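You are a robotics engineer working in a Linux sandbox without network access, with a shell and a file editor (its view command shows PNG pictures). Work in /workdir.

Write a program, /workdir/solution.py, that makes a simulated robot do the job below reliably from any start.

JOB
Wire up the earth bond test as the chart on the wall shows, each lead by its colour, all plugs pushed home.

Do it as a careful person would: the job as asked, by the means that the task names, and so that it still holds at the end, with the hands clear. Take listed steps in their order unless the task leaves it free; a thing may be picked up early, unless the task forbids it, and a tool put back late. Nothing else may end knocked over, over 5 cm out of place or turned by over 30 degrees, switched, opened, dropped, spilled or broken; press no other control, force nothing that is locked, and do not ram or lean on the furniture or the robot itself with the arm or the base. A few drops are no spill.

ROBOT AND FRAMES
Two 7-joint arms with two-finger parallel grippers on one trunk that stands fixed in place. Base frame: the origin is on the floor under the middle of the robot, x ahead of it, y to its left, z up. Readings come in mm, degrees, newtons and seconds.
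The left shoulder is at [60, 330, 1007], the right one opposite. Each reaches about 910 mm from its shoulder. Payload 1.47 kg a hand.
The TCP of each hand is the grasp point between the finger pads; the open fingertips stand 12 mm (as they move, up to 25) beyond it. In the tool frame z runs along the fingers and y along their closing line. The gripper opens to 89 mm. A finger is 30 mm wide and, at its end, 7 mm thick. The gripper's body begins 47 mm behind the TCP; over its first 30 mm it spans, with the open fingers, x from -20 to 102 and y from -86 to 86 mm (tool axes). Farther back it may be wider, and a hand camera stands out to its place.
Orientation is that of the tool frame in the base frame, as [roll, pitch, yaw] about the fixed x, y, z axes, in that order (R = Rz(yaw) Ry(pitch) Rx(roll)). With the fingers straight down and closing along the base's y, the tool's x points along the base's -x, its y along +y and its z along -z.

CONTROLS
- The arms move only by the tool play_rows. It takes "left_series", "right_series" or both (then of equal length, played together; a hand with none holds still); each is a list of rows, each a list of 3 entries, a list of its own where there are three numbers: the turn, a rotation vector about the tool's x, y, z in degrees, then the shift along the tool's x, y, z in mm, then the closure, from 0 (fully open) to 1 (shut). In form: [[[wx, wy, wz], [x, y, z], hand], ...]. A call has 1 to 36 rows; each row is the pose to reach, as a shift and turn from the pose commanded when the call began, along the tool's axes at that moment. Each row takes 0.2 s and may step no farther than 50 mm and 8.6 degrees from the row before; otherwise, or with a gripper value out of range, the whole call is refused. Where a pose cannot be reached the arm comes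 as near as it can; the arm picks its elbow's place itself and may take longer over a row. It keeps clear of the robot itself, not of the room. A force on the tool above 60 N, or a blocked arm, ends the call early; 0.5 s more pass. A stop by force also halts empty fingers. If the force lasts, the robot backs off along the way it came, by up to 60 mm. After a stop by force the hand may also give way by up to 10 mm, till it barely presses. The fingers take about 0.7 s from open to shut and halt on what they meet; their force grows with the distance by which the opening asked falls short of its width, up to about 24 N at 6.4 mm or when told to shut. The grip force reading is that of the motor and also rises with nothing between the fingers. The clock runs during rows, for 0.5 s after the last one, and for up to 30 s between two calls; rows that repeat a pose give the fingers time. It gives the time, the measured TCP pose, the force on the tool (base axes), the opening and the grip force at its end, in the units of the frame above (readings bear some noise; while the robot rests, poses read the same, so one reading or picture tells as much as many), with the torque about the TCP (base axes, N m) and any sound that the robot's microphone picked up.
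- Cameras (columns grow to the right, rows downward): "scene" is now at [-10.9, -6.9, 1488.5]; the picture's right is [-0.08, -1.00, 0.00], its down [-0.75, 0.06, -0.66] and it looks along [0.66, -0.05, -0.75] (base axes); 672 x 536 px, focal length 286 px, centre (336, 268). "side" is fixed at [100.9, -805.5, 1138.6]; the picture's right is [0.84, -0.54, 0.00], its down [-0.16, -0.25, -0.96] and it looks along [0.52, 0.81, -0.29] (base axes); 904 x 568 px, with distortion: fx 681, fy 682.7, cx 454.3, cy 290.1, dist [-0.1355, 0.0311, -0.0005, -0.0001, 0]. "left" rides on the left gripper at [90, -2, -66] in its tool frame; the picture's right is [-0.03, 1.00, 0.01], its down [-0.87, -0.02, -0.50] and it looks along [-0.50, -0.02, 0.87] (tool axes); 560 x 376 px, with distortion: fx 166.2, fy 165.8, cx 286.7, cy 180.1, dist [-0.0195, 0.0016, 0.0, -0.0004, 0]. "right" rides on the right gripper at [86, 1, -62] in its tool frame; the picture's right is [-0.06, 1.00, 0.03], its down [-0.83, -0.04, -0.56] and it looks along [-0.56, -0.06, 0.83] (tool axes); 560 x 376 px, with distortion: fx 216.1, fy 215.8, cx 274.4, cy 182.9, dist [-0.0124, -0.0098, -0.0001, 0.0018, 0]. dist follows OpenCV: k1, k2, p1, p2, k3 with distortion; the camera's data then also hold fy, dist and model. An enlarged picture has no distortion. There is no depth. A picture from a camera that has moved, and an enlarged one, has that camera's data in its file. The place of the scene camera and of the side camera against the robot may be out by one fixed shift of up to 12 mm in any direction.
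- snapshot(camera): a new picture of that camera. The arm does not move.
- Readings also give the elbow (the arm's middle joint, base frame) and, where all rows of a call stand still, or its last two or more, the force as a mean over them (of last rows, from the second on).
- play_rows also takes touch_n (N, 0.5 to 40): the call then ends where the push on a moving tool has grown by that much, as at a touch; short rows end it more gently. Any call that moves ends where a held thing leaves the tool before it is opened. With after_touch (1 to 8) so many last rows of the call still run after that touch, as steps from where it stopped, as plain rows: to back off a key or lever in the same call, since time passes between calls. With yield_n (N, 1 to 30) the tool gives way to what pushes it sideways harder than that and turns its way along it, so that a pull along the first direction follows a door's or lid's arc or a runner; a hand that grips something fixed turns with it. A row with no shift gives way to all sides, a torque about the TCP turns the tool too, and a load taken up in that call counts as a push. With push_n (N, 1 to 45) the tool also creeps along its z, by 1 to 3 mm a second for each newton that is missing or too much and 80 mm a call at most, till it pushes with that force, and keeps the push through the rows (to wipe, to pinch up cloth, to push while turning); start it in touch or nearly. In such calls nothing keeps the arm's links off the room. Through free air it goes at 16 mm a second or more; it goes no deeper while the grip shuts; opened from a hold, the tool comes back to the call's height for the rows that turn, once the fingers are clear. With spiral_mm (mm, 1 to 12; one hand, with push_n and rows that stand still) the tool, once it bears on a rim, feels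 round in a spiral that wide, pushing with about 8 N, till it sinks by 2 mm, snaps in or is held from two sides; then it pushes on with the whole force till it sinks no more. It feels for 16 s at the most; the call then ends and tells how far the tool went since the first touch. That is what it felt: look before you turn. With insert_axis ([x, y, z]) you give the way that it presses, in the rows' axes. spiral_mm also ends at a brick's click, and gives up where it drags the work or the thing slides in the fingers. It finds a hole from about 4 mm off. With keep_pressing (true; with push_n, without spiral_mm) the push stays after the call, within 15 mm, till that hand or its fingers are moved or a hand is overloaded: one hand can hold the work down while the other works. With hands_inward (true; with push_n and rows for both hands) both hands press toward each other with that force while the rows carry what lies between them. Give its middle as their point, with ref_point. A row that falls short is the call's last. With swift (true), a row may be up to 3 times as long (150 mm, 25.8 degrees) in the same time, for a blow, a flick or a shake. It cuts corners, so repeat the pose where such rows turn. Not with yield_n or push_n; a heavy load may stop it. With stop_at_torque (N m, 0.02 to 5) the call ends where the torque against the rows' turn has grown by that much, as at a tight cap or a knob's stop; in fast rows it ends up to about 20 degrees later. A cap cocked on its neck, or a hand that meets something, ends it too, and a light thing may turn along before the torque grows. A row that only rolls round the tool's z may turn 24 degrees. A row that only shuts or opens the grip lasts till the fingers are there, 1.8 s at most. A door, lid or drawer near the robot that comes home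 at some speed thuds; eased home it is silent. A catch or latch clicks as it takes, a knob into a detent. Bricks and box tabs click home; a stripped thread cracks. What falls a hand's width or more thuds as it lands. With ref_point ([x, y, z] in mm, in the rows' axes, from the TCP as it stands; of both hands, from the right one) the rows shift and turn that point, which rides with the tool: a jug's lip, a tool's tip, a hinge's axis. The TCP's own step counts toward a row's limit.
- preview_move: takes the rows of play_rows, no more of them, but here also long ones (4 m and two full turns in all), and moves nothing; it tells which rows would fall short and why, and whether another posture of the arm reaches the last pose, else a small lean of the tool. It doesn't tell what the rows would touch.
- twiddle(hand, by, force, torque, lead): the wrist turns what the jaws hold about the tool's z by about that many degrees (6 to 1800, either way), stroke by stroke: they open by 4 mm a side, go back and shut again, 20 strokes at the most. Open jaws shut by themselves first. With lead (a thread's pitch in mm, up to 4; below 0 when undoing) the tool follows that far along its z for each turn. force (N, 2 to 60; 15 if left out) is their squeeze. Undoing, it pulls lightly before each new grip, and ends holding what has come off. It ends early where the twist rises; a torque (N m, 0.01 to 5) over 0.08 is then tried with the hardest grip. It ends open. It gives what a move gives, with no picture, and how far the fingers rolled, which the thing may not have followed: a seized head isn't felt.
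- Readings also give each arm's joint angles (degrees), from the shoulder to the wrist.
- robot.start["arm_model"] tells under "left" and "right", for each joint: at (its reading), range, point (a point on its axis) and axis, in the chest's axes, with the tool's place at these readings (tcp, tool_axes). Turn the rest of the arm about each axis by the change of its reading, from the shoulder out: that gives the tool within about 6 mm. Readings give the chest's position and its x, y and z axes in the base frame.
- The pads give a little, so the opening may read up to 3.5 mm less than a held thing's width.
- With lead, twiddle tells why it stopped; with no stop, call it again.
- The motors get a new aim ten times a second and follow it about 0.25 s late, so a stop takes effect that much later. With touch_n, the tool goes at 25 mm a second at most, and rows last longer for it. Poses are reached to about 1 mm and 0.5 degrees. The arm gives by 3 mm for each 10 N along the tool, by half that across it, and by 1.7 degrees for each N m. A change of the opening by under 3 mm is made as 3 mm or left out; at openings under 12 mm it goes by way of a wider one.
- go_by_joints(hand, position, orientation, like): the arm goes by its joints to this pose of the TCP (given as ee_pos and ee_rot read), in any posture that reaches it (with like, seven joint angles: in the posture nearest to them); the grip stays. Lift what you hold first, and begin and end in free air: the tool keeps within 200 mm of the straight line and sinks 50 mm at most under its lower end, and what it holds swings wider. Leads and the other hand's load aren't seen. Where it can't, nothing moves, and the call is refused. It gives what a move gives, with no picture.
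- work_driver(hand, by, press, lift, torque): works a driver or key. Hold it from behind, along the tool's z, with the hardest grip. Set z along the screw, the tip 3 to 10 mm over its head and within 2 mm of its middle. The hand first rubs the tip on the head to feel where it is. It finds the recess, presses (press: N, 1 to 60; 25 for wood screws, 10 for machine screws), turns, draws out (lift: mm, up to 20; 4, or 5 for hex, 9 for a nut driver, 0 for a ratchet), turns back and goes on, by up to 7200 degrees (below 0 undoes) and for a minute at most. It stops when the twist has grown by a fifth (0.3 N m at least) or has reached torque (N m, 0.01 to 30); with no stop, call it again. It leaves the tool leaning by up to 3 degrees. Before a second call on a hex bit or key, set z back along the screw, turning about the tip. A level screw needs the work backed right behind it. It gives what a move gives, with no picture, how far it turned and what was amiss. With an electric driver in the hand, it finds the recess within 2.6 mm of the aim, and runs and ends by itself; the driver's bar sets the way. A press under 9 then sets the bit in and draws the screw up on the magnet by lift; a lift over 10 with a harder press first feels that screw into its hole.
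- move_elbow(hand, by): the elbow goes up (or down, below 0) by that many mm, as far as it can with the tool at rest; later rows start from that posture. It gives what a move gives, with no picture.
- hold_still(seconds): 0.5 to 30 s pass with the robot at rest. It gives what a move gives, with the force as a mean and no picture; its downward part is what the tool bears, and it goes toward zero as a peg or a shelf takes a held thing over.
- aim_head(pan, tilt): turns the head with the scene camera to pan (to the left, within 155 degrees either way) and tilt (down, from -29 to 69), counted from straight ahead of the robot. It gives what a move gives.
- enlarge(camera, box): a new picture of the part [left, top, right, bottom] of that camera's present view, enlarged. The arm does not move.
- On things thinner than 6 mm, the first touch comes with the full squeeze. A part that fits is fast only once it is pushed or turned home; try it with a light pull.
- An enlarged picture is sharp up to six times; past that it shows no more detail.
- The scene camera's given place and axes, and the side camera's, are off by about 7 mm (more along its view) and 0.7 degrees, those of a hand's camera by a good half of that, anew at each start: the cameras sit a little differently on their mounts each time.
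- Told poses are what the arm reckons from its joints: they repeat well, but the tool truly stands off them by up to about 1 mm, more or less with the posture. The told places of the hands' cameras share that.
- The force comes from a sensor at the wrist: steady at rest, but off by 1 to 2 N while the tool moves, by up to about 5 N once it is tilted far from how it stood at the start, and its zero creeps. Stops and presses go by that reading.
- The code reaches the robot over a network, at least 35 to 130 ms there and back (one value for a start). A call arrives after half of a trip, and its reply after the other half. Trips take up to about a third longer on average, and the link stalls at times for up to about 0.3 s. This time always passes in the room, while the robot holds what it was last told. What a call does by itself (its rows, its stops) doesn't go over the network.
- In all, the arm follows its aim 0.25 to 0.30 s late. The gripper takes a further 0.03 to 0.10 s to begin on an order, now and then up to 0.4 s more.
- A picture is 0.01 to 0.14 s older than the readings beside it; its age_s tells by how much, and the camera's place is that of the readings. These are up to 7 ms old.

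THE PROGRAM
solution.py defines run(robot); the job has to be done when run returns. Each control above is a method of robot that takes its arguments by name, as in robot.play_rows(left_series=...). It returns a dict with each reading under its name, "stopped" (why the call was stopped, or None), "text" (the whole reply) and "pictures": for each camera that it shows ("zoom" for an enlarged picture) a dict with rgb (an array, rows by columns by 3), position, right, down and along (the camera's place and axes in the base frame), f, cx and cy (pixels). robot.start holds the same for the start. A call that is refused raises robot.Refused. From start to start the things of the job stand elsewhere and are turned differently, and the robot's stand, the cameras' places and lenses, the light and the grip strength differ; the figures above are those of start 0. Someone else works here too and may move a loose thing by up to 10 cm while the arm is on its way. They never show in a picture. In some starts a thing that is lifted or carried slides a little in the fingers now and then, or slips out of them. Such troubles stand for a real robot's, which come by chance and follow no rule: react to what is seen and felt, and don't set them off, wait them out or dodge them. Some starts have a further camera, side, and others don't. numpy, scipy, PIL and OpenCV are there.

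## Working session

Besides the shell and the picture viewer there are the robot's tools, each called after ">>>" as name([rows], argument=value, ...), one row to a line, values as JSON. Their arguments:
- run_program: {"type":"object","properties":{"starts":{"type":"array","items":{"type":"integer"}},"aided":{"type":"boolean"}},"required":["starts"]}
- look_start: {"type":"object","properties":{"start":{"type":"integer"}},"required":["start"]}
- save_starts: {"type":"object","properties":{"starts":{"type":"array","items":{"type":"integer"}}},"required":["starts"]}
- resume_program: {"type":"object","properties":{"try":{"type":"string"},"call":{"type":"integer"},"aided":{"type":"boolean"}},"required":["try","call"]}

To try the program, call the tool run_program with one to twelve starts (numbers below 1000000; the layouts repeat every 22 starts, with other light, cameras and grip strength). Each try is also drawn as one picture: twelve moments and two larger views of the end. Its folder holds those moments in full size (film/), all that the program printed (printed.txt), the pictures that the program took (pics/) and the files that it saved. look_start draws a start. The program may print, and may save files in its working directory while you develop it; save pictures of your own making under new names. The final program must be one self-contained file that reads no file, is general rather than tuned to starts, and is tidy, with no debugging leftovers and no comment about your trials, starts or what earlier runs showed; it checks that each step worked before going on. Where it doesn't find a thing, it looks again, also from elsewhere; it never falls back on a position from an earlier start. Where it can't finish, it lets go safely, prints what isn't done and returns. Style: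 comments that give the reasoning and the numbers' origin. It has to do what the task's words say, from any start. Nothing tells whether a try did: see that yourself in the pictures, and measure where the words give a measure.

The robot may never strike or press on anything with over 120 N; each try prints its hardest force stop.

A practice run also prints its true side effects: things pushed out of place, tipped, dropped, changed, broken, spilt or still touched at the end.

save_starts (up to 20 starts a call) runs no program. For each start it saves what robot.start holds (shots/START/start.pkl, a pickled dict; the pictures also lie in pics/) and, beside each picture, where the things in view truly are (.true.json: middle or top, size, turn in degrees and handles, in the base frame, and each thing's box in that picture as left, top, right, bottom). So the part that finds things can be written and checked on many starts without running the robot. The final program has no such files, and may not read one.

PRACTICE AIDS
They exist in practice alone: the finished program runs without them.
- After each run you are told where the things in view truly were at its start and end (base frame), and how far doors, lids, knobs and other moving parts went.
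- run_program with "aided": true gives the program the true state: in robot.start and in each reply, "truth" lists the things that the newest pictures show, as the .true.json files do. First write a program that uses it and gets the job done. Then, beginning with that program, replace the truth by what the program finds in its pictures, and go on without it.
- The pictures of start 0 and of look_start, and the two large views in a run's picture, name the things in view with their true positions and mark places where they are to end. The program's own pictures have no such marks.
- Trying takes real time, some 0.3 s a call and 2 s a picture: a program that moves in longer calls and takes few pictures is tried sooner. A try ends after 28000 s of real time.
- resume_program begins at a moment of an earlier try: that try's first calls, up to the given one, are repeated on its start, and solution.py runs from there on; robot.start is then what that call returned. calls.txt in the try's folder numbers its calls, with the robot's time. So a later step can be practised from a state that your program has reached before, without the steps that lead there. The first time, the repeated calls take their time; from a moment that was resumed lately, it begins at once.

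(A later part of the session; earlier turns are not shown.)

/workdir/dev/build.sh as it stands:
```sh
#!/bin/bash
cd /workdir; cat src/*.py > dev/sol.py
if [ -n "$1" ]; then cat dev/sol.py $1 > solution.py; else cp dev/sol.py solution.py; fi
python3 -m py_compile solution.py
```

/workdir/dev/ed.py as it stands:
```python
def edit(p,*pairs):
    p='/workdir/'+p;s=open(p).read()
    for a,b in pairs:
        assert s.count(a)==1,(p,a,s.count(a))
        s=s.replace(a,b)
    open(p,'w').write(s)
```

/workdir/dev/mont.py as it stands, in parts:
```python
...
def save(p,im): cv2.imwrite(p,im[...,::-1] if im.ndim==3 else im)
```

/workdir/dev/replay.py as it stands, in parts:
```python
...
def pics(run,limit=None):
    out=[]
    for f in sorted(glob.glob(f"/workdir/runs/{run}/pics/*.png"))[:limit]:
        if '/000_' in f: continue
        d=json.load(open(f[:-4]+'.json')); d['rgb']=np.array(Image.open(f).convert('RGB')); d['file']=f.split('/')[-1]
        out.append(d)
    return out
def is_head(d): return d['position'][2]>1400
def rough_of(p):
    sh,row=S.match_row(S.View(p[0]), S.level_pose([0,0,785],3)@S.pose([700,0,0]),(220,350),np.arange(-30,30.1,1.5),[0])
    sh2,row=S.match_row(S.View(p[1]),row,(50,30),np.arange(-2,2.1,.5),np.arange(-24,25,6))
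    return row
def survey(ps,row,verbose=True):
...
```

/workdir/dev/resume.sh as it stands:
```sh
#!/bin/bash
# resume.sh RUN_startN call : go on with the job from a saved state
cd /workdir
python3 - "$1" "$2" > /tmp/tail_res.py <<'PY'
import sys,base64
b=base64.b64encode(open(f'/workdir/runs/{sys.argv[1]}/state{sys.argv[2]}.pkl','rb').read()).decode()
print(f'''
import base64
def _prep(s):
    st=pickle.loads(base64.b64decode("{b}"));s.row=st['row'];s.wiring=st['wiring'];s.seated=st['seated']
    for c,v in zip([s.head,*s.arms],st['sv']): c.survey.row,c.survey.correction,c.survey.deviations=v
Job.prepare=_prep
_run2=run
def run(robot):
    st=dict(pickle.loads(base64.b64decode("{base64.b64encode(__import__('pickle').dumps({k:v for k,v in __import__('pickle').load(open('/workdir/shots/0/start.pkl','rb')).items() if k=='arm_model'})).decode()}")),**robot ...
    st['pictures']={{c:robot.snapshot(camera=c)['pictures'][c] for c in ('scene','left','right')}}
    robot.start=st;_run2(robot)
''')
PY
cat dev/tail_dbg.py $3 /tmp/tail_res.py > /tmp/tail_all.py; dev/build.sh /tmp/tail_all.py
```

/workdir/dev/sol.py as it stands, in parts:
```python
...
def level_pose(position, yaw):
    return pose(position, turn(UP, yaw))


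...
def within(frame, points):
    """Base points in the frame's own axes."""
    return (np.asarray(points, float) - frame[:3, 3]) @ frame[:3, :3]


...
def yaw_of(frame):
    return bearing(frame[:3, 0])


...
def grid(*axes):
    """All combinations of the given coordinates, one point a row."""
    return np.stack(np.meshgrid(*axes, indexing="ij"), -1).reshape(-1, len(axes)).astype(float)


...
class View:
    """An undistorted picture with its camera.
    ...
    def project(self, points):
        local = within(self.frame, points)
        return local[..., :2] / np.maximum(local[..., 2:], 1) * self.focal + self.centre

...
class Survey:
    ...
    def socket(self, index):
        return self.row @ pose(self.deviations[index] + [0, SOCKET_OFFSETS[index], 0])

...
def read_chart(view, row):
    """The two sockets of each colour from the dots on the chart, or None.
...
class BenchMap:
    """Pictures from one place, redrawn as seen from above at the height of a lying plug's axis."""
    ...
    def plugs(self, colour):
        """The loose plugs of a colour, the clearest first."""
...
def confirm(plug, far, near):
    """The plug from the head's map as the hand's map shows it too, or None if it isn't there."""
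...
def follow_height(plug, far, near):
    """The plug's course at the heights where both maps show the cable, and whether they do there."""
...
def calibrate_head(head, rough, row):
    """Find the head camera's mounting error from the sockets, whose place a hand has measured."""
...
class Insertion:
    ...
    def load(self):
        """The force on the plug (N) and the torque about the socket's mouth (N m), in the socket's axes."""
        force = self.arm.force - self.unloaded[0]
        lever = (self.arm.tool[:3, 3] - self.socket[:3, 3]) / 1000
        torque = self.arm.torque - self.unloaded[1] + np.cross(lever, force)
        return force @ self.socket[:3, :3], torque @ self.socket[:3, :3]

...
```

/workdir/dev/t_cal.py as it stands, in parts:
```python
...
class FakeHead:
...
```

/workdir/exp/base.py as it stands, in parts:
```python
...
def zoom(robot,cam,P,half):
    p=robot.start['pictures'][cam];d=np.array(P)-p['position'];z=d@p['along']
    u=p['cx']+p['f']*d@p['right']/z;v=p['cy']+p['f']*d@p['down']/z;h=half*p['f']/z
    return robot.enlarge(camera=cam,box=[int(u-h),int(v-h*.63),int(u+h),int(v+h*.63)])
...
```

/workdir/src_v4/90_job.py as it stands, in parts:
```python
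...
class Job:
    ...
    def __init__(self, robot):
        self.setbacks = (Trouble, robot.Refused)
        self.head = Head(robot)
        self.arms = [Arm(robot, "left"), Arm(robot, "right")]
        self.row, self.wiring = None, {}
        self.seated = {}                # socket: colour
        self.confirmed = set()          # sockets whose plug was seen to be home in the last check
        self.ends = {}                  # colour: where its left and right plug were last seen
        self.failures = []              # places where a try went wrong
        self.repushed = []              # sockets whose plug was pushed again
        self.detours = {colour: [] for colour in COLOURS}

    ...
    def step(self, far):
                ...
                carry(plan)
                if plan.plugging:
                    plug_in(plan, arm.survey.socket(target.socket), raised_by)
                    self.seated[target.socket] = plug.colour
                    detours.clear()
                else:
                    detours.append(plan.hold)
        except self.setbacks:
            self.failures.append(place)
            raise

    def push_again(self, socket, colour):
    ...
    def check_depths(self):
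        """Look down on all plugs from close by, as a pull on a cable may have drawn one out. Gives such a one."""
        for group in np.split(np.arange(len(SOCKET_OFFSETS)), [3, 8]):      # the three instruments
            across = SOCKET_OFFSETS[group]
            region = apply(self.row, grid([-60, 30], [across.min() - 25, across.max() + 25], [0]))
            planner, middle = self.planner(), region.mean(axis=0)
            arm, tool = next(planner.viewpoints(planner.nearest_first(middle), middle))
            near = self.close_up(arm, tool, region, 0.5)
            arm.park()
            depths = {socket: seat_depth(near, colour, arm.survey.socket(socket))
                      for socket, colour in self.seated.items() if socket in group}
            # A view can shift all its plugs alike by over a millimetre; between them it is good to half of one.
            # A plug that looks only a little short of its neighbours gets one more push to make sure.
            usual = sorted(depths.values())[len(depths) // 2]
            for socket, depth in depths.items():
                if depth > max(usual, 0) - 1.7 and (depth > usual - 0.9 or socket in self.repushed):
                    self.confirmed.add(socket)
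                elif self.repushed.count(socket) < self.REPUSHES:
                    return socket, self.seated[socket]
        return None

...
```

View /workdir/view/h3317.png

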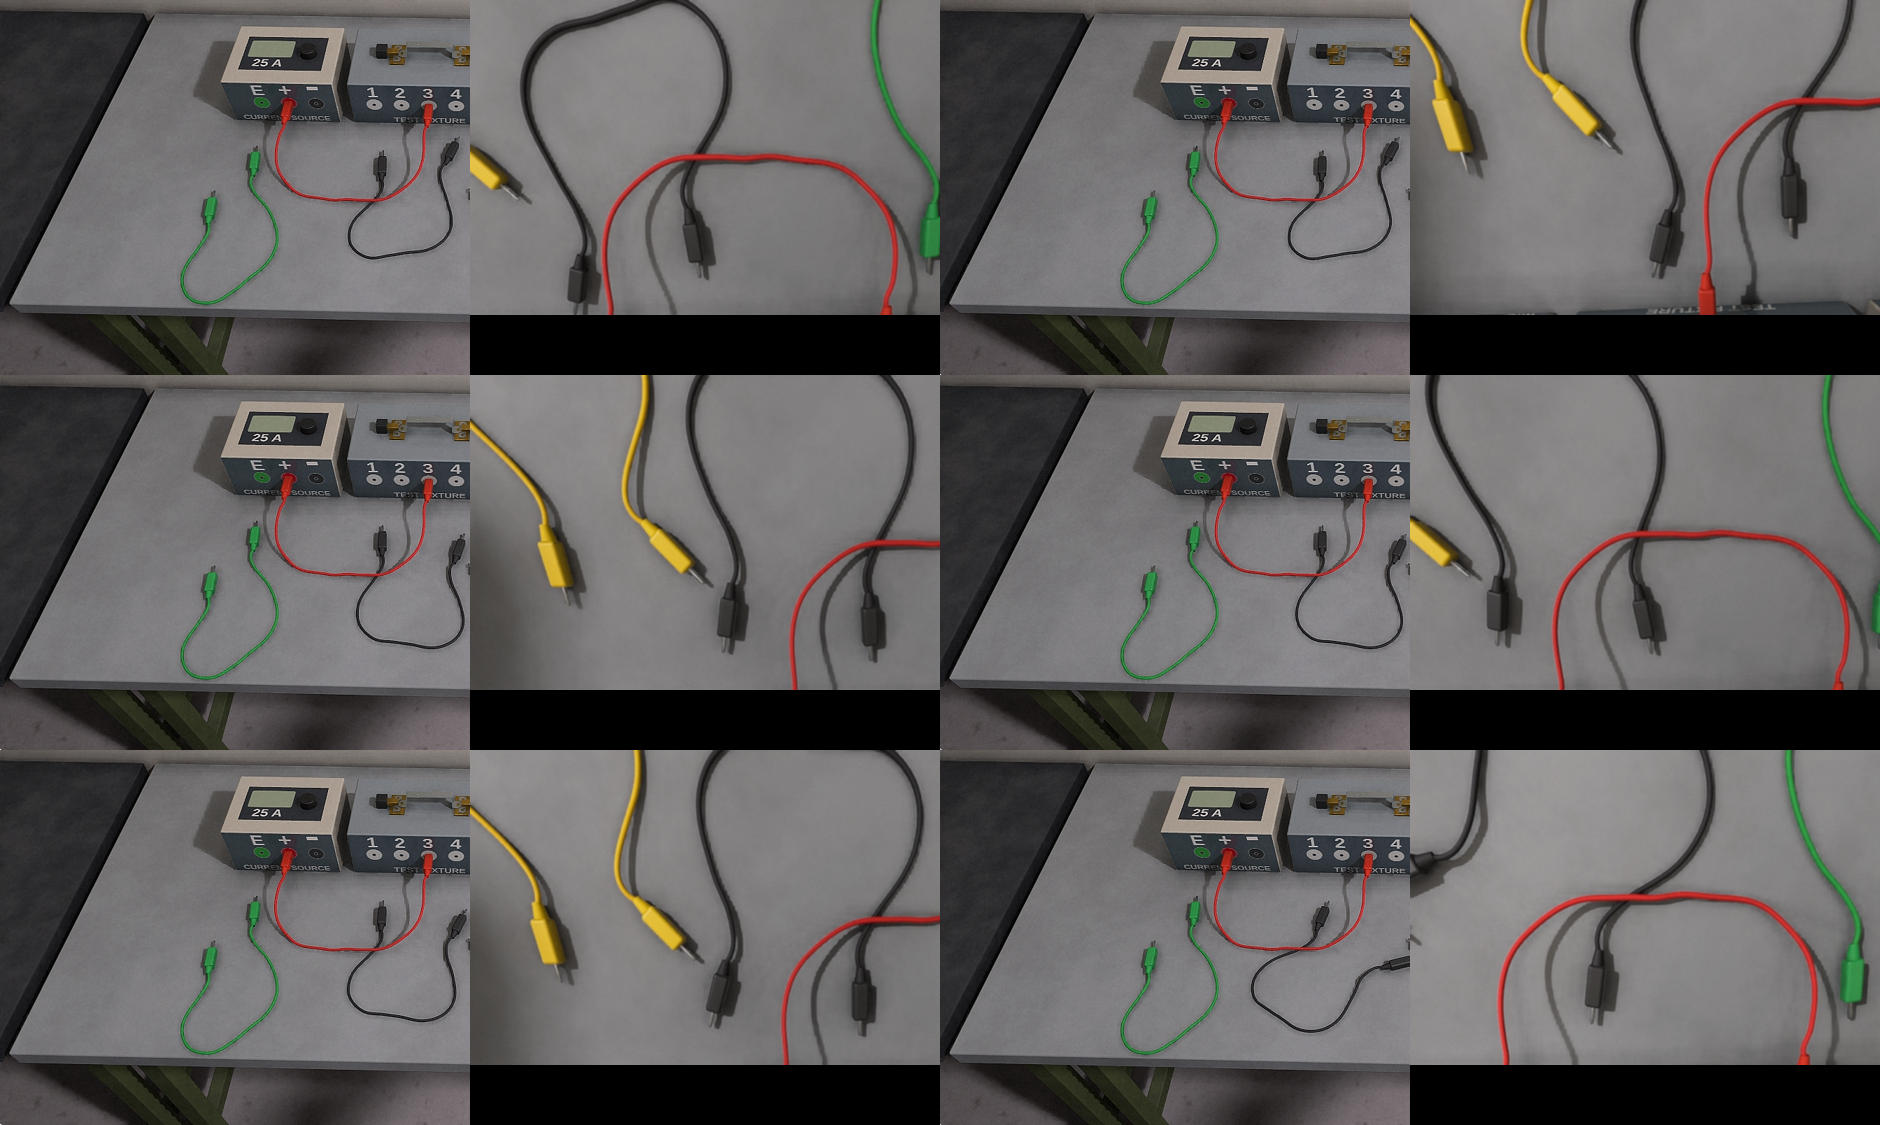

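```bash
cd /workdir; sed -n 1,100p src/70_plan.py; cat src/35_colour.py; cd dev; cat > t_3317.py <<'EOF'
import pickle,numpy as np,lib
import sol as S, replay as R
from t_cal import FakeHead
run='035_start3317'
L,Rr=pickle.load(open(f'/tmp/surv_{run}.pkl','rb'))
pic=lambda n: lib.load(f'/workdir/runs/{run}/pics/{n:03d}_zoom.png')
rough=R.rough_of(R.pics(run,10)); rows=[L.row,Rr.row]
row=S.level_pose(np.mean(rows,axis=0)[:3,3],np.mean([S.yaw_of(r) for r in rows])); print(L.row[:3,3],Rr.row[:3,3],L.correction)
import glob
hs=[d for d in R.pics(run,40) if R.is_head(d) and 'zoom' in d['file']]
h=FakeHead(hs[2:4]); S.calibrate_head(h,rough,row)
seats=[h.survey.socket(i) for i in (1,5)]
for a,b in ((139,144),(159,163),(180,185),(198,203),(217,221),(237,242)):
    far=S.BenchMap([S.View(pic(n),h.survey.correction) for n in (a,a+1)],row,(S.BENCH_FRONT-15,-S.BENCH_SIDE),(170,S.BENCH_SIDE),1,seats)
    v=S.View(pic(b),L.correction)
    plug=min(far.plugs('black')[:2],key=lambda p:np.linalg.norm(v.project(p.course[:26].mean(0))-v.size/2))
    region=(plug.course[:26,None]+S.grid([-45,45],[-45,45],[0])).reshape(-1,3); c=S.within(row,region)[:,:2]
    near=S.BenchMap([v],row,c.min(0)-20,c.max(0)+20,.5,seats)
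    seen=S.confirm(plug,far,near)
    course,sure=S.follow_height(seen,far,near)
    print(b,plug.middle,seen.middle,seen.lying,(course[:26,2]-row[2,3]+43).round().astype(int))
EOF
python3 t_3317.py
```

```text
# ---------------------------------------------------------------- planning

# The fingers' middle is this far behind the plug's shoulder: they then stay 5 mm or more off the panel.
PLUGGING_HOLDS = (20, 24)
# Behind a plug that sticks in its socket: on its boot, with the fingers just clear of its body.
BOOT_HOLD = pose([-BODY - FINGER_HALF - 6, 0, -3])
# A carried plug is this far above the sockets, so that the fingers pass over the plugged leads.
CARRY_HEIGHT = 30
STAND_OFF = PIN + 8
# Held by its cable farther back than this, a plug isn't lifted off the bench but trails behind the hand.
LIFTING_HOLD = 75


@dataclass(eq=False)
class Hold:
    frame: np.ndarray       # at a lying plug's axis height or above, x toward the pin
    back: float             # along the lead from the plug's shoulder
    clutter: float = 0.0    # 0 where the fingers have room, up to 3

    @property
    def on_body(self):
        return self.back < BODY

    @property
    def gap(self):
        return 20 if self.on_body else 16


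@dataclass(eq=False)
class Target:
    socket: int
    other_end: np.ndarray = None    # where the cable leaves the lead's other plug, if that is known
    tethered: bool = False          # that plug is in its socket


@dataclass(eq=False)
class Plan:
    arm: Arm
    hold: Hold
    posture: np.ndarray     # at the first pose of the approach
    approach: list          # tool poses, the last one on the hold
    carry: list             # tool poses, the last one above the socket's front or the new spot
    plugging: bool


def hanging_loop(sockets):
    """The course of a plugged lead seen from above, in the row's frame: half an ellipse behind its plugs."""
    ends = SOCKET_OFFSETS[sockets]
    half = np.ptp(ends) / 2
    depth = np.sqrt(max(2 * (CABLE_LENGTH / np.pi) ** 2 - half ** 2, 0))
    angles = np.linspace(0, np.pi, 40)
    return np.vstack([grid([0, -20], ends),
                      np.column_stack([-BODY - BOOT - depth * np.sin(angles), ends.mean() + half * np.cos(angles)])])


def lead_order(bench, plugs, wiring, row):
    """The order of colours in which the leads get least in each other's way."""
    def conflict(first, later):
        loop, (left, right) = hanging_loop(wiring[first]), wiring[first]
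        hull = cv2.convexHull(loop.astype(np.float32))
        places = [within(row, plug.middle)[:2] for plug in plugs[later]]
        overhung = sum(np.exp(-(norm(loop - place, axis=1).min() / 35) ** 2) for place in places)
        # A plug that is lifted out of a finished loop winds its cable round that one.
        wound = sum(cv2.pointPolygonTest(hull, place.tolist(), False) > 0 and not left < socket < right
                    for place, socket in zip(places, wiring[later]))
        drawn_from_under = sum(bench.hidden_by(plug, later) for plug in plugs[first])
        crossed = len(places) == 2 and places[0][1] < places[1][1]      # its ends need room to change sides
        return (overhung + 0.8 * wound + 0.4 * drawn_from_under) * (1 + crossed)

    costs = {pair: conflict(*pair) for pair in itertools.permutations(plugs, 2)}
    return min(itertools.permutations(plugs),
               key=lambda order: sum(costs[pair] for pair in itertools.combinations(order, 2)))


def possible_holds(plug, course, sure, floor):
    """Holds on the plug's body, and on its cable where 30 mm of it, a finger's width, were seen."""
    holds = []
    for back in () if plug.hidden else (*PLUGGING_HOLDS, 12, 4):
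        frame = plug.frame @ pose([-back, 0, 0])
        if not plug.lying:      # its height is less sure, so the fingers reach 4 mm farther past it
            frame = level_pose([*frame[:2, 3], max(frame[2, 3] - 4, floor)], yaw_of(frame))
        holds.append(Hold(frame, back))
    for index in range(12, len(course) - 3, 2):
        piece = course[index - 3:index + 4]
        if sure[index - 3:index + 4].mean() > 0.8:
            place = piece.mean(axis=0)
            place[2] = max(piece[:, 2].min() - 4, floor)
            holds.append(Hold(level_pose(place, bearing(piece[0] - piece[-1])), index * COURSE_STEP))
    return holds


def clutter(hold, points):
    """How much is in the fingers' way at a hold, or hangs over the pin and would be lifted by it."""
    x, y, z = within(hold.frame, points).T
    lanes = (np.abs(x) < FINGER_HALF + 1) & (np.abs(y) < hold.gap / 2 + FINGER_END) & (z > -10)
    over = (x > 0) & (x < hold.back + PIN - 3) & (np.abs(y) < 5) & (z > 6) & hold.on_body
    return 3 * (1 - np.exp(-(lanes.sum() + over.sum()) / 60))


class Planner:
def colour_masks(rgb, ground, thickest):
    """How much each pixel looks like each of COLOURS, from 0 to 1.

    ground marks the mostly neutral area that gives the white balance. Black has about a third of the
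    ground's brightness, a lead's shadow about two thirds. Broad shade dims the ground more than the
    black things in it, so the measure is the mean of the well-lit ground and that right beside a
    thing (a closing, wider than the thickest thing in pixels).
    """
    balanced = cv2.GaussianBlur((rgb / (np.median(rgb[ground], axis=0) + 1)).astype(np.float32), (0, 0), 0.7)
    hue, _, value = cv2.split(cv2.cvtColor(balanced, cv2.COLOR_RGB2HSV))
    vivid = np.clip(((value - balanced.min(axis=2)) / (value + 0.12) - 0.18) / 0.18, 0, 1)
    grey = balanced.mean(axis=2)
    beside = cv2.morphologyEx(grey, cv2.MORPH_CLOSE, disc(thickest)) + 1e-3
    # Taking each pixel's darkest neighbour makes up for blurred edges and glints on a plug's corners.
    darkness = cv2.erode(grey, disc(3)) / np.sqrt(beside * np.minimum(np.percentile(grey[ground], 80), 2.2 * beside))
    masks = {"black": np.clip((0.54 - darkness) / 0.12, 0, 1) * (1 - cv2.dilate(vivid, disc(3)))}
    for colour, middle, width in (("red", -5, 31), ("yellow", 51, 25), ("green", 130, 50), ("blue", 225, 40)):
        masks[colour] = vivid * (np.abs(wrap(hue - middle)) < width)
    return {colour: mask.astype(np.float32) for colour, mask in masks.items()}


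[628.62 138.63 774.73] [629.86 138.82 774.98] [ 5.56  3.6  -1.24  0.53  0.16  0.12]
144 [539.21 193.97 737.86] [538.37 194.35 737.86] True [6 6 6 6 6 6 6 6 6 6 7 6 4 4 3 2 2 0 0 0 0 0 0 0 0 0]
163 [577.45  99.05 737.86] [576.28  99.81 737.86] True [8 6 6 4 4 4 4 4 4 4 3 2 2 2 1 0 0 0 0 0 0 0 0 0 0 0]
185 [538.97  86.9  737.86] [536.16  86.36 740.55] True [10 10 10 10 10 10 10 10 10 10  9  6  4  4  3  2  2  2  2  2  2  2  2  2  2  2]
203 [539.14 193.67 737.86] [538.3  194.03 737.86] True [6 6 6 6 6 6 6 6 6 6 5 4 4 4 3 2 2 0 0 0 0 0 0 0 0 0]
221 [537.91  83.58 737.86] [536.87  84.1  737.86] True [6 6 4 4 4 4 4 4 4 4 3 2 2 2 1 0 0 0 0 0 0 0 0 0 0 0]
242 [538.97 193.6  737.86] [538.13 193.89 737.86] True [6 6 6 6 6 6 6 6 6 8 7 6 4 4 3 0 0 2 2 0 0 0 0 0 0 0]
```

```bash
cd /workdir; cp -r src src_v5; cp solution.py dev/solution_v5.py; cd dev; python3 - <<'EOF'
from ed import edit
edit('src/90_job.py',
('''        self.repushed = []              # sockets whose plug was pushed again
''','''        self.disturbed = set()          # sockets whose plug was in at such a time and may have been tugged
        self.repushed = []              # sockets whose plug was pushed again
'''),
('''            self.failures.append(place)
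''','''            self.failures.append(place)
            self.disturbed.update(self.seated)
'''),
('''                if depth > max(usual, 0) - 1.7 and (depth > usual - 0.9 or socket in self.repushed):
''','''                level = depth > usual - (0.4 if socket in self.disturbed else 0.7)
                if depth > max(usual, 0) - 1.7 and (level or socket in self.repushed):
'''))
EOF
cd ..; dev/build.sh dev/tail_dbg.py; sed -n 100,233p src/70_plan.py
```

```text
class Planner:
    """Chooses an arm, a hold and a path that keep clear of the furniture and the seated plugs."""

    def __init__(self, row, arms, seated, failures):
        self.row, self.arms, self.failures = row, arms, failures
        self.boxes = np.array([*OBSTACLES, *(((-BODY - BOOT, y - 7, -99), (0, y + 7, 7))
                                             for y in SOCKET_OFFSETS[list(seated)])])

    def clear(self, path, gap, load=np.empty((0, 3))):
        points = np.vstack([hand_points(gap), load])
        return all(clearance(within(self.row, apply(tool, points)), self.boxes) > 4
                   for tool in interpolate(path[0], path, 20, 10))

    @staticmethod
    def first_posture(arm, path):
        """The posture from which the arm can follow the whole path, found from its end backward."""
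        posture = None
        for tool in interpolate(path[-1], path[::-1], 200, 60):
            posture = arm.kinematics.posture(tool, None if posture is None else posture[6])
            if posture is None:
                break
        return posture

    def at(self, tool, x=None, z=None):
        """The pose moved back to at most x, and to the height z, in the row's frame."""
        local = inv(self.row) @ tool
        if x is not None:
            local[0, 3] = min(local[0, 3], x)
        if z is not None:
            local[2, 3] = z
        return self.row @ local

    def connect(self, arm, hold, grasp, end, plugging):
        """A plan from a grasp to the tool's last pose, or None."""
        if not self.clear([grasp], hold.gap) or not (plugging or self.clear([end], hold.gap)):
            return None
        if self.first_posture(arm, [grasp, end]) is None:
            return None
        height = CARRY_HEIGHT + grasp[2, 3] - hold.frame[2, 3]
        above = self.at(grasp, z=height)
        # Drawn back to where the fingers came down, the pin can't pick up a cable as it rises.
        drawn = shifted(grasp, np.r_[-24 * hold.frame[:2, 0], 3])
        leaving = [drawn, self.at(drawn, z=height)]
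        if not (hold.on_body and self.clear([grasp, *leaving], hold.gap)):
            leaving = [above]
        arrival = self.at(shifted(end, -self.row[:3, 0] * STAND_OFF * plugging), z=height)
        pin = within(grasp, apply(hold.frame, [[(hold.back + PIN) * hold.on_body, 0, 0]]))
        # Straight if that is clear, else by way of a line farther from the panel.
        for x in (-45, -80, -130):
            path = [self.at(leaving[-1], x=x), self.at(arrival, x=x), arrival]
            if self.clear(path, hold.gap, pin) and self.clear([leaving[-1], path[0]], hold.gap):
                break
        else:
            return None
        for back in (0, 50, 100):
            approach = [self.at(shifted(grasp, [-back, 0, 0]), z=TRAVEL_HEIGHT), above, grasp]
            posture = self.first_posture(arm, [*approach, leaving[-1], *path, end])
            if posture is not None and self.clear(approach, hold.gap):
                return Plan(arm, hold, posture, approach, leaving + path, plugging)
        return None

    def handy(self, spot, socket):
        """Whether a plug laid there could be plugged in next, even if its cable turns it a little."""
        def reaches(arm, yaw, lean):
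            held = pose([-PLUGGING_HOLDS[0], 0, 0]) @ grip(lean)
            path = [spot @ level_pose([0, 0, 0], yaw) @ held, arm.survey.socket(socket) @ held]
            return self.first_posture(arm, path) is not None

        return all(any(reaches(arm, yaw, lean) for lean in (8, 20) for arm in self.arms) for yaw in (-20, 20))

    def destinations(self, plug, hold, spots, target):
        """Where the hold has to go to bring the plug to each spot, as far as the bench and the cable allow."""
        for spot in spots:
            way_back = plug.frame[:3, 3] - spot[:3, 3]
            if hold.back < LIFTING_HOLD and not plug.hidden:
                place = spot @ inv(flattened(plug.frame)) @ flattened(hold.frame)
            elif norm(way_back) > 40:
                place = level_pose(spot[:3, 3], bearing(way_back)) @ pose([10 - hold.back, 0, 0])
            else:
                continue
            # The plug's own 40 mm are left as slack, for the bends at both ends.
            taut = target.tethered and norm(place[:3, 3] - target.other_end) > CABLE_LENGTH - hold.back - 15
            if not taut and within(self.row, place[:3, 3])[0] > BENCH_FRONT + 10:
                yield place

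    def plan(self, arms, plug, holds, target, spots, detours):
        """The best way to plug in or, failing that, to move the plug to one of spots() first.

        Costs are on the scale of a hold's clutter. detours are the holds by which the lead has been
        moved in vain; each makes another detour dearer, most of all a like one.
        """
        options = []
        for hold, arm in itertools.product(holds, arms):
            place, socket = hold.frame[:3, 3], arm.survey.socket(target.socket)
            cost = (hold.clutter + 1.2 * sum(norm(place - failure) < 12 for failure in self.failures)
                    + abs(hold.back - PLUGGING_HOLDS[0]) / 150 + max(hold.back - LIFTING_HOLD, 0) / 100
                    - arm.outward * (place[1] + socket[1, 3] + 2 * yaw_of(hold.frame)) / 5000)
            if plug.lying and hold.back in PLUGGING_HOLDS:
                # A lean lifts the pads' front corners off the plug, so the grip is then further forward.
                leans = (8, 15, 20) if hold.back == PLUGGING_HOLDS[0] else (8,)
                risk = (hold.back - PLUGGING_HOLDS[0]) / 15 + abs(pitch_of(plug.frame)) / 20
                options += [(cost + risk + (lean - 8) / 25, arm, hold, lean, None) for lean in leans]
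            reluctance = 0.8 + sum(0.4 + 0.2 * (abs(hold.back - used.back) < 25) for used in detours)
            options += [(cost + reluctance + abs(lean - 8) / 60 + spin / 600, arm, hold, lean, spin)
                        for lean in (8, 22, 35, -15) for spin in (0, 180)]
        for _, arm, hold, lean, spin in sorted(options, key=lambda option: option[0]):
            held = level_pose([0, 0, 0], spin or 0) @ grip(lean)
            grasp = hold.frame @ held
            if not self.clear([grasp], hold.gap) or arm.kinematics.posture(grasp) is None:
                continue
            if spin is None:
                places = [arm.survey.socket(target.socket) @ pose([-hold.back, 0, 0])]
            else:
                places = itertools.islice(self.destinations(plug, hold, spots(), target), 10)
            for place in places:
                plan = self.connect(arm, hold, grasp, place @ held, spin is None)
                if plan:
                    return plan
        raise Trouble(f"no way was found to take the {plug.colour} plug")

    def nearest_first(self, point):
        return sorted(self.arms, key=lambda arm: -arm.outward * point[1])

    def behind(self, socket):
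        """A plan to come down behind the plug in a socket."""
        arms = self.nearest_first(apply(self.row, [0, SOCKET_OFFSETS[socket], 0]))
        for lean, arm in itertools.product((8, 20), arms):
            hold = Hold(arm.survey.socket(socket) @ BOOT_HOLD, 0)
            grasp = hold.frame @ grip(lean)
            plan = self.connect(arm, hold, grasp, shifted(grasp, 15 * self.row[:3, 0]), True)
            if plan:
                return plan
        raise Trouble(f"socket {SOCKET_NAMES[socket]} is out of reach")
```

>>> run_program(starts=[3317,3312,3320], aided=true)

```text
start 3317: the program ran to its end; ended at 1013 s after 518 calls; force stops 0; side effects: none; picture: runs/036_start3317/film.png
truly, at the start (base frame, mm): green lead middle [390.0, 363.0, 735.0]; green plug middle [447.0, 409.0, 738.0], turned -79.0 degrees; green plug middle [533.0, 379.0, 738.0], turned -86.0 degrees; red lead middle [473.0, 300.0, 734.0]; red plug middle [592.0, 236.0, 738.0], turned -99.0 degrees; red plug middle [518.0, 289.0, 738.0], turned -87.0 degrees; black lead middle [460.0, 148.0, 734.0]; black plug middle [549.0, 198.0, 738.0], turned -79.0 degrees; black plug middle [580.0, 98.0, 738.0], turned -105.0 degrees; yellow lead middle [404.0, -20.0, 735.0]; yellow plug middle [497.0, 48.0, 738.0], turned -45.0 degrees; yellow plug middle [510.0, -38.0, 738.0], turned -86.0 degrees; blue lead middle [561.0, -225.0, 734.0]; blue plug middle [638.0, -165.0, 738.0], turned -83.0 degrees; blue plug middle [685.0, -228.0, 738.0], turned -84.0 degrees
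truly, at the end (base frame, mm): green lead middle [501.0, 290.0, 750.0]; green plug middle [595.0, 381.0, 775.0], turned -85.0 degrees; green plug middle [610.0, 217.0, 774.0], turned -85.0 degrees; red lead middle [530.0, 225.0, 762.0]; red plug middle [599.0, 341.0, 774.0], turned -85.0 degrees; red plug middle [617.0, 137.0, 774.0], turned -85.0 degrees; black lead middle [551.0, 191.0, 761.0]; black plug middle [602.0, 301.0, 775.0], turned 162.0 degrees; black plug middle [620.0, 97.0, 775.0], turned -42.0 degrees; yellow lead middle [527.0, 70.0, 750.0]; yellow plug middle [613.0, 177.0, 774.0], turned -85.0 degrees; yellow plug middle [631.0, -27.0, 775.0], turned -85.0 degrees; blue lead middle [527.0, -17.0, 751.0]; blue plug middle [624.0, 57.0, 774.0], turned -85.0 degrees; blue plug middle [635.0, -67.0, 775.0], turned -85.0 degrees; round brush middle [460.0, -543.0, 782.0], turned -28.0 degrees
All five leads are plugged in as the chart shows.
seated 10 maps 18

start 3312: the program ran to its end; ended at 782 s after 440 calls; force stops 0; side effects: none; picture: runs/036_start3312/film.png
truly, at the start (base frame, mm): green lead middle [570.0, 324.0, 745.0]; green plug middle [618.0, 399.0, 748.0], turned -90.0 degrees; green plug middle [718.0, 332.0, 748.0], turned -56.0 degrees; red lead middle [459.0, 180.0, 745.0]; red plug middle [568.0, 236.0, 748.0], turned -87.0 degrees; red plug middle [547.0, 177.0, 748.0], turned -51.0 degrees; black lead middle [480.0, -16.0, 746.0]; black plug middle [539.0, 56.0, 748.0], turned -71.0 degrees; black plug middle [593.0, -2.0, 748.0], turned -83.0 degrees; yellow lead middle [485.0, -93.0, 745.0]; yellow plug middle [597.0, -34.0, 748.0], turned -70.0 degrees; yellow plug middle [579.0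, -114.0, 748.0], turned -75.0 degrees; blue lead middle [484.0, -297.0, 745.0]; blue plug middle [576.0, -233.0, 748.0], turned -57.0 degrees; blue plug middle [588.0, -325.0, 748.0], turned -73.0 degrees
truly, at the end (base frame, mm): green lead middle [551.0, 148.0, 763.0]; green plug middle [649.0, 237.0, 785.0], turned -85.0 degrees; green plug middle [664.0, 73.0, 785.0], turned -85.0 degrees; red lead middle [565.0, 86.0, 761.0]; red plug middle [653.0, 198.0, 785.0], turned -85.0 degrees; red plug middle [671.0, -7.0, 785.0], turned -85.0 degrees; black lead middle [571.0, 52.0, 760.0]; black plug middle [656.0, 157.0, 785.0], turned -85.0 degrees; black plug middle [675.0, -47.0, 785.0], turned -85.0 degrees; yellow lead middle [582.0, -62.0, 760.0]; yellow plug middle [667.0, 33.0, 785.0], turned -85.0 degrees; yellow plug middle [686.0, -171.0, 785.0], turned -85.0 degrees; blue lead middle [586.0, -143.0, 761.0]; blue plug middle [678.0, -87.0, 785.0], turned -85.0 degrees; blue plug middle [689.0, -211.0, 785.0], turned -85.0 degrees; round brush middle [557.0, -672.0, 792.0], turned -128.0 degrees
All five leads are plugged in as the chart shows.
seated 10 maps 13

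start 3320: the program ran to its end; ended at 814 s after 448 calls; force stops 0; side effects: none; picture: runs/036_start3320/film.png
truly, at the start (base frame, mm): green lead middle [404.0, 314.0, 737.0]; green plug middle [454.0, 436.0, 741.0], turned -50.0 degrees; green plug middle [527.0, 323.0, 741.0], turned -52.0 degrees; red lead middle [373.0, 160.0, 740.0]; red plug middle [490.0, 144.0, 741.0], turned -84.0 degrees; red plug middle [450.0, 172.0, 741.0], turned -83.0 degrees; black lead middle [427.0, 98.0, 738.0]; black plug middle [552.0, 60.0, 741.0], turned -120.0 degrees; black plug middle [511.0, 58.0, 741.0], turned -106.0 degrees; yellow lead middle [385.0, -6.0, 737.0]; yellow plug middle [512.0, 14.0, 741.0], turned -87.0 degrees; yellow plug middle [456.0, -47.0, 741.0], turned -88.0 degrees; blue lead middle [345.0, -240.0, 736.0]; blue plug middle [463.0, -160.0, 741.0], turned -59.0 degrees; blue plug middle [424.0, -267.0, 741.0], turned -79.0 degrees
truly, at the end (base frame, mm): green lead middle [500.0, 257.0, 753.0]; green plug middle [600.0, 342.0, 778.0], turned -88.0 degrees; green plug middle [605.0, 178.0, 778.0], turned -88.0 degrees; red lead middle [507.0, 199.0, 755.0]; red plug middle [601.0, 302.0, 778.0], turned -88.0 degrees; red plug middle [608.0, 98.0, 778.0], turned -88.0 degrees; black lead middle [503.0, 165.0, 757.0]; black plug middle [609.0, 58.0, 778.0], turned 91.0 degrees; black plug middle [603.0, 262.0, 778.0], turned 92.0 degrees; yellow lead middle [515.0, 32.0, 756.0]; yellow plug middle [607.0, 137.0, 778.0], turned -88.0 degrees; yellow plug middle [613.0, -67.0, 778.0], turned -88.0 degrees; blue lead middle [512.0, -49.0, 754.0]; blue plug middle [611.0, 18.0, 778.0], turned -88.0 degrees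; blue plug middle [615.0, -107.0, 778.0], turned -88.0 degrees; round brush middle [438.0, -498.0, 787.0], turned -145.0 degrees
All five leads are plugged in as the chart shows.
seated 10 maps 14
```

```bash
cd /workdir; dev/build.sh; python3 dev/brief.py 036; grep -E "plan|picked" runs/036_start3317/log.txt | cut -c1-130 | head -24; echo; grep -h "picked" runs/0[12]*/log.txt runs/03*/log.txt | awk '{for(i=1;i<=NF;i++) if($i=="gap" && $(i+1)<8) printf "%.1f\n",$(i+1)}' | sort -n | uniq -c | tr '\n' ';'; grep -h "TROUBLE" runs/02*/log.txt runs/03*/log.txt | sed 's/.*TROUBLE//' | sort | uniq -c; cat src/25_hand.py; grep -A22 "^ *14[01] " runs/035_start3317/calls.txt | head -24 | tr '\n' ';'
```

```text
3312: 1Y 2Y 3K 4Km130 5K(p1)18N 6B(p1)20N 7B 8R 9R 10Gm110 11G 12G <DEPTHS 0.0 0.75 0.0 0.25 0.25 0.25 0.0 0.0 0.5 0.75> <END -1.1 -0.7 -0.6 -0.8 -1.2 -0.3 -1.2 -0.3 -0.9 -0.9>
3317: 1R 2R 3Km110 4Km70 5K[-20/-19]m160 6K[-24/-22]m60 7Km20 8K(p1)20N 9K 10Y 11Y 12Gm12 13G 14G 15B 16Bm12 17B <DEPTHS 0.0 0.25 0.75 -1.0 -1.0 -0.75 -1.25 -1.0 0.0 -0.25> <END 0.5 0.7 0.9 0.4 0.3 -0.2 0.1 -0.5 0.2 -0.1>
3320: 1G 2G 3Rm12 4R 5R 6Km4 7Km60 8K 9K 10Y 11Y 12B 13B <DEPTHS 0.5 0.25 0.25 -0.5 -0.25 0.0 0.0 -0.25 0.25 0.5> <END -0.5 -0.7 -0.7 -0.2 -0.0 -0.4 0.1 -0.4 0.3 0.4>
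[59 80s]   plan left PLUG back 20 lean 8 yaw 4 5
[65 90s]   picked h 0.0 gap 12.0 inhand [-9.1  0.2 22.9] tilt 90
[90 139s]   plan left PLUG back 20 lean 8 yaw 28 5
[96 150s]   picked h 0.0 gap 12.0 inhand [-9.6 -0.7 22.9] tilt 90
[121 195s]   plan left MOVE to [-82. 223.  51.] back 110 lean 8 yaw -20 -81
[127 211s]   picked h 0.0 gap 1.6 inhand [-90.7  12.7  33.9] tilt 90
[141 252s]   plan left MOVE to [-145.  -36.   51.] back 70 lean 8 yaw -39 37
[147 263s]   picked h 0.3 gap 2.0 inhand [-49.9 -23.8  29.1] tilt 90
[160 296s]   plan left MOVE to [-16. 312.  53.] back 160 lean 22 yaw -60 -103
[166 312s]   picked h 0.0 gap 2.8 inhand [-41.9 -18.6  41.8] tilt 90
[180 356s]   plan left MOVE to [-138.   82.   51.] back 60 lean 8 yaw -32 -2
[186 366s]   picked h 0.0 gap 2.8 inhand [-64.2   6.3  48.6] tilt 68
[199 397s]   plan left MOVE to [-149.   -2.   51.] back 20 lean 8 yaw 107 155
[205 410s]   picked h 0.0 gap 12.0 inhand [ 7.4 -0.3 20.3] tilt 90
[219 444s]   plan left PLUG back 20 lean 8 yaw 115 5
[225 457s]   picked h 0.0 gap 12.0 inhand [-8.  -0.1 21.5] tilt 84
[255 508s]   plan right PLUG back 20 lean 8 yaw -90 5
[261 520s]   picked h 0.5 gap 12.0 inhand [-8.9 -0.5 23.7] tilt 90
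[286 565s]   plan left PLUG back 20 lean 8 yaw 46 5
[292 576s]   picked h 0.0 gap 12.0 inhand [-8.2 -0.8 22.1] tilt 90
[316 624s]   plan right PLUG back 20 lean 8 yaw -65 5
[322 635s]   picked h 0.4 gap 12.0 inhand [-7.8 -0.9 23.6] tilt 90
[346 680s]   plan left MOVE to [-111.  240.   51.] back 12 lean 8 yaw 38 5
[352 693s]   picked h 0.0 gap 12.0 inhand [-0.4 -0.4 21.5] tilt 90

      1 0.7;      2 0.8;      1 1.1;     10 1.2;      4 1.3;      3 1.5;      7 1.6;      3 1.7;      1 1.8;      4 1.9;      7 2.0;      5 2.1;      2 2.2;     22 2.3;     18 2.4;      3 2.5;      2 2.6;     32 2.7;     17 2.8;     41 2.9;      4 3.0;      3 3.1;     10 3.2;      2 3.3;      1 3.5;      1 3.6;      1  no plug was felt in the socket
      2  no way was found to take the blue plug
     12  no way was found to take the red plug
      4  something is under the fingers
      2  the black plug isn't where it was seen
      5  the fingers shut to 0.0 mm
      1  the fingers shut to 16.3 mm
     11  the lead is caught
      4  the lead slipped out of the fingers
      7  the plug didn't go home
      4  the plug slipped out of the fingers
FULL_GAP = 89
FINGER_TIP, FINGER_HALF, FINGER_END = 25.2, 15, 7       # tip beyond the TCP at a small gap, by touch


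def hand_pose(position, yaw=0.0, lean=0.0, roll=0.0):
    """Fingers down, the camera behind them as seen along the yaw. A lean takes the wrist back."""
    return pose(position, turn(UP, yaw) @ turn([1, 0, 0], roll) @ turn([0, 1, 0], -lean) @ np.diag([-1.0, 1, -1]))


def grip(lean):
    """The tool in a frame on a lying plug's axis, with the fingertips' lower corners on the bench."""
    sine, cosine = np.sin(np.radians(lean)), np.cos(np.radians(lean))
    height = FINGER_TIP * cosine + FINGER_HALF * abs(sine) - PLUG_WIDTH / 2
    return hand_pose([-FINGER_TIP * sine, 0, height], lean=lean)


@functools.cache
def hand_points(gap):
    """Points all over the hand in the tool's frame, from the maker's figures and side-on pictures."""
    levels = (-200, -77, -47, -46, -36, -20, 0, FINGER_TIP)
    front = (-50, -35, -20, -20, -20, -17, -15, -15)
    half_width = gap / 2 + np.array([45, 54, 48, 44, 34, 19, 11, FINGER_END])
    points = [grid(np.linspace(20, 115, 6), np.linspace(-30, 30, 4), [-50, -75, -100])]     # the camera
    for z in np.r_[-200:-47:17, -47:FINGER_TIP:12]:
        x, y = np.interp(z, levels, front), np.interp(z, levels, half_width)
        points.append(grid(np.linspace(x, -x, 3), np.linspace(-y, y, 7), [z]))
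    return np.vstack(points)


def clearance(points, boxes):
    """Least distance from points to boxes, 0 if one is inside."""
    points = points.reshape(-1, 1, 3)
    return norm(np.maximum(np.maximum(boxes[:, 0] - points, points - boxes[:, 1]), 0), axis=2).min()


140 239.7 s play_rows;141 240.9 s play_rows;142 244.2 s play_rows;143 246.7 s play_rows;144 249.8 s play_rows;145 250.8 s play_rows;146 253.8 s play_rows;147 256.2 s play_rows;148 260.0 s play_rows;149 262.5 s go_by_joints;150 262.6 s enlarge;151 262.7 s enlarge;152 267.9 s go_by_joints;153 269.3 s play_rows;154 269.3 s enlarge;155 270.9 s go_by_joints;156 272.3 s play_rows;157 275.1 s play_rows;158 276.7 s play_rows;159 277.5 s play_rows;160 278.7 s play_rows;161 279.7 s play_rows;162 282.3 s play_rows;163 284.8 s play_rows;
```

```bash
cd /workdir/dev; python3 - <<'EOF'
import pickle,numpy as np
import sol as S, replay as R
from t_cal import FakeHead
run='035_start3312'
L,Rr=pickle.load(open(f'/tmp/surv_{run}.pkl','rb'))
P=R.pics(run,40); rough=R.rough_of(P); rows=[L.row,Rr.row]
row=S.level_pose(np.mean(rows,axis=0)[:3,3],np.mean([S.yaw_of(r) for r in rows]))
hs=[d for d in P if R.is_head(d) and 'zoom' in d['file']]
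h=FakeHead(hs[2:4]); S.calibrate_head(h,rough,row)
wiring=S.read_chart(S.View(hs[1]),rough); print(wiring)
pickle.dump(dict(row=row,wiring=wiring,seated={i:c for c in wiring for i in wiring[c]},sv=[(s.row,s.correction,s.deviations) for s in (h.survey,L,Rr)]),open(f'/workdir/runs/{run}/state502.pkl','wb'))
EOF
cd ..; dev/resume.sh 035_start3312 502; tail -2 runs/035_start3312/calls.txt
```

```text
{'green': [0, 3], 'red': [1, 5], 'black': [2, 6], 'yellow': [4, 8], 'blue': [7, 9]}
501 889.6 s enlarge
502 893.1 s go_by_joints
```

>>> resume_program(try="035_start3312", call=502)

```text
start 3312: the program ran to its end; ended at 1281 s after 210 calls; force stops 0; side effects: none; picture: runs/037_start3312/film.png
truly, at the start (base frame, mm): green lead middle [570.0, 324.0, 745.0]; green plug middle [618.0, 399.0, 748.0], turned -90.0 degrees; green plug middle [718.0, 332.0, 748.0], turned -56.0 degrees; red lead middle [459.0, 180.0, 745.0]; red plug middle [568.0, 236.0, 748.0], turned -87.0 degrees; red plug middle [547.0, 177.0, 748.0], turned -51.0 degrees; black lead middle [480.0, -16.0, 746.0]; black plug middle [539.0, 56.0, 748.0], turned -71.0 degrees; black plug middle [593.0, -2.0, 748.0], turned -83.0 degrees; yellow lead middle [485.0, -93.0, 745.0]; yellow plug middle [597.0, -34.0, 748.0], turned -70.0 degrees; yellow plug middle [579.0, -114.0, 748.0], turned -75.0 degrees; blue lead middle [484.0, -297.0, 745.0]; blue plug middle [576.0, -233.0, 748.0], turned -57.0 degrees; blue plug middle [588.0, -325.0, 748.0], turned -73.0 degrees
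truly, at the end (base frame, mm): green lead middle [551.0, 150.0, 763.0]; green plug middle [649.0, 237.0, 785.0], turned -85.0 degrees; green plug middle [664.0, 73.0, 785.0], turned -85.0 degrees; red lead middle [567.0, 84.0, 760.0]; red plug middle [653.0, 197.0, 785.0], turned -85.0 degrees; red plug middle [671.0, -7.0, 785.0], turned -85.0 degrees; black lead middle [569.0, 49.0, 761.0]; black plug middle [656.0, 157.0, 785.0], turned -85.0 degrees; black plug middle [674.0, -47.0, 786.0], turned -84.0 degrees; yellow lead middle [586.0, -94.0, 761.0]; yellow plug middle [667.0, 33.0, 785.0], turned -85.0 degrees; yellow plug middle [686.0, -171.0, 785.0], turned -85.0 degrees; blue lead middle [605.0, -92.0, 772.0]; blue plug middle [678.0, -86.0, 785.0], turned -85.0 degrees; blue plug middle [689.0, -211.0, 785.0], turned -85.0 degrees; round brush middle [557.0, -672.0, 792.0], turned -128.0 degrees
The black plug has come out of socket -.
Trying again: the lead is caught.
Trying again: the lead is caught.
Trying again: no plug was felt in the socket.
Trying again: the black plug isn't where it was seen.
All five leads are plugged in as the chart shows.
seated 10 maps 9
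```

```bash
cd /workdir; dev/build.sh; cut -c1-210 runs/037_start3312/log.txt | grep -vE "seen lying|picked|carried"; python3 -c "
from PIL import Image
import glob
f=sorted(glob.glob('runs/037_start3312/pics/*zoom.png'))[:2];print(f)
m=Image.new('RGB',(1344,536))
for i,x in enumerate(f): m.paste(Image.open(x),(672*i,0))
m.save('view/r3312.png')"
```

```text
[4 898s]   seats? 2S:0.23 6S:0.64
[4 898s] #1 black [-83. -83. -37.] -21 -> 2  | bla 0.52
[7 904s]   plan left PLUG back 24 lean 8 yaw -19 5
[20 934s]    EASE False [-97.  -6.  76.] gap 22 F [ 2.9 -3.9 -2.2]
[21 935s]    EASE False [-97.  -5.  84.] gap 22 F [ 3.6 -5.6 -3.5]
[22 936s]    EASE True [-96.  -6.  82.] gap 20 F [ 2.6 -3.9  0.3]
[25 943s] TROUBLE the lead is caught
[28 947s]   seats? 6S:0.65
[28 947s] #2 black [-87. -52. -37.] -24 -> 2  | bla 0.47
[31 954s]   plan left PLUG back 24 lean 8 yaw -21 5
[43 979s]    EASE True [-108.   -5.   36.] gap 22 F [ 2.5 -4.7 -1.2]
[44 982s]    EASE False [-108.   -8.   70.] gap 22 F [ 4.  -4.9 -3.3]
[48 990s] TROUBLE the lead is caught
[51 994s]   seats? 6S:0.66
[51 994s] #3 black [-116.  105.  -37.] 17 -> 2  | bla 0.45
[54 999s]   plan left MOVE to [-83. 140.  51.] back 4 lean 8 yaw 18 5
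[72 1034s]   seats? 6S:0.64
[72 1034s] #4 black [-91. 139. -37.] 7 -> 2  | bla 0.57
[75 1040s]   plan left PLUG back 20 lean 8 yaw 6 5
[99 1077s]   ins p0 | -9.8/-1 -10.2/-4y-5 -10.3/-0 -10.2/5 -10.0/8y2 -6.7/7 -6.2/11 -5.8/15y2 -5.2/18 -4.8/21y2 -2.0/18* -0.5/27y3M-2,-1 turn [-0.3  0.8] 
[106 1089s]   seats? 6S:0.68
[114 1107s] DEPTHS 0.5 -0.75 -0.5 1.0 0.5 -14.0 0.25 0.25
[114 1107s] FINISH (6, 'black')
[120 1117s]   ins p0 | turn [-0.  0.] 
[124 1126s] TROUBLE no plug was felt in the socket
[127 1130s]   seats? 6O:0.63
[127 1130s] #6 black [-124.  -50.  -37.] -65 -> 6  | bla 0.23
[133 1140s] TROUBLE the black plug isn't where it was seen
[136 1144s]   seats? 6O:0.67
[140 1153s] #7 black [-113.  -43.  -37.] -70 -> 6  | bla 0.28
[143 1158s]   plan right MOVE to [-215.   53.   51.] back 80 lean 8 yaw -21 -42
[159 1193s]   seats? 6O:0.67
[159 1193s] #8 black [-191.  -13.  -37.] -81 -> 6  | bla 0.50
[162 1199s]   plan right PLUG back 20 lean 8 yaw -79 5
[188 1243s]   ins p0 | -4.9/0 -4.9/1y-4 -4.9/-0 -4.9/7M-3,-0 -4.9/4 -4.6/11y-2 -4.2/13 -4.0/19y-3M-4,2 -3.7/16 -3.4/18 -2.9/25y-3 -0.7/23 0.1/27y-2M-2,-1* 0.1/40y-6M-4,-1 turn [-3.8  0.4] 
[207 1281s] DEPTHS -0.25 -0.25 -0.5 0.75 0.5 0.5 0.25 -0.25 0.75 0.5
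['runs/037_start3312/pics/562_zoom.png', 'runs/037_start3312/pics/563_zoom.png']
```

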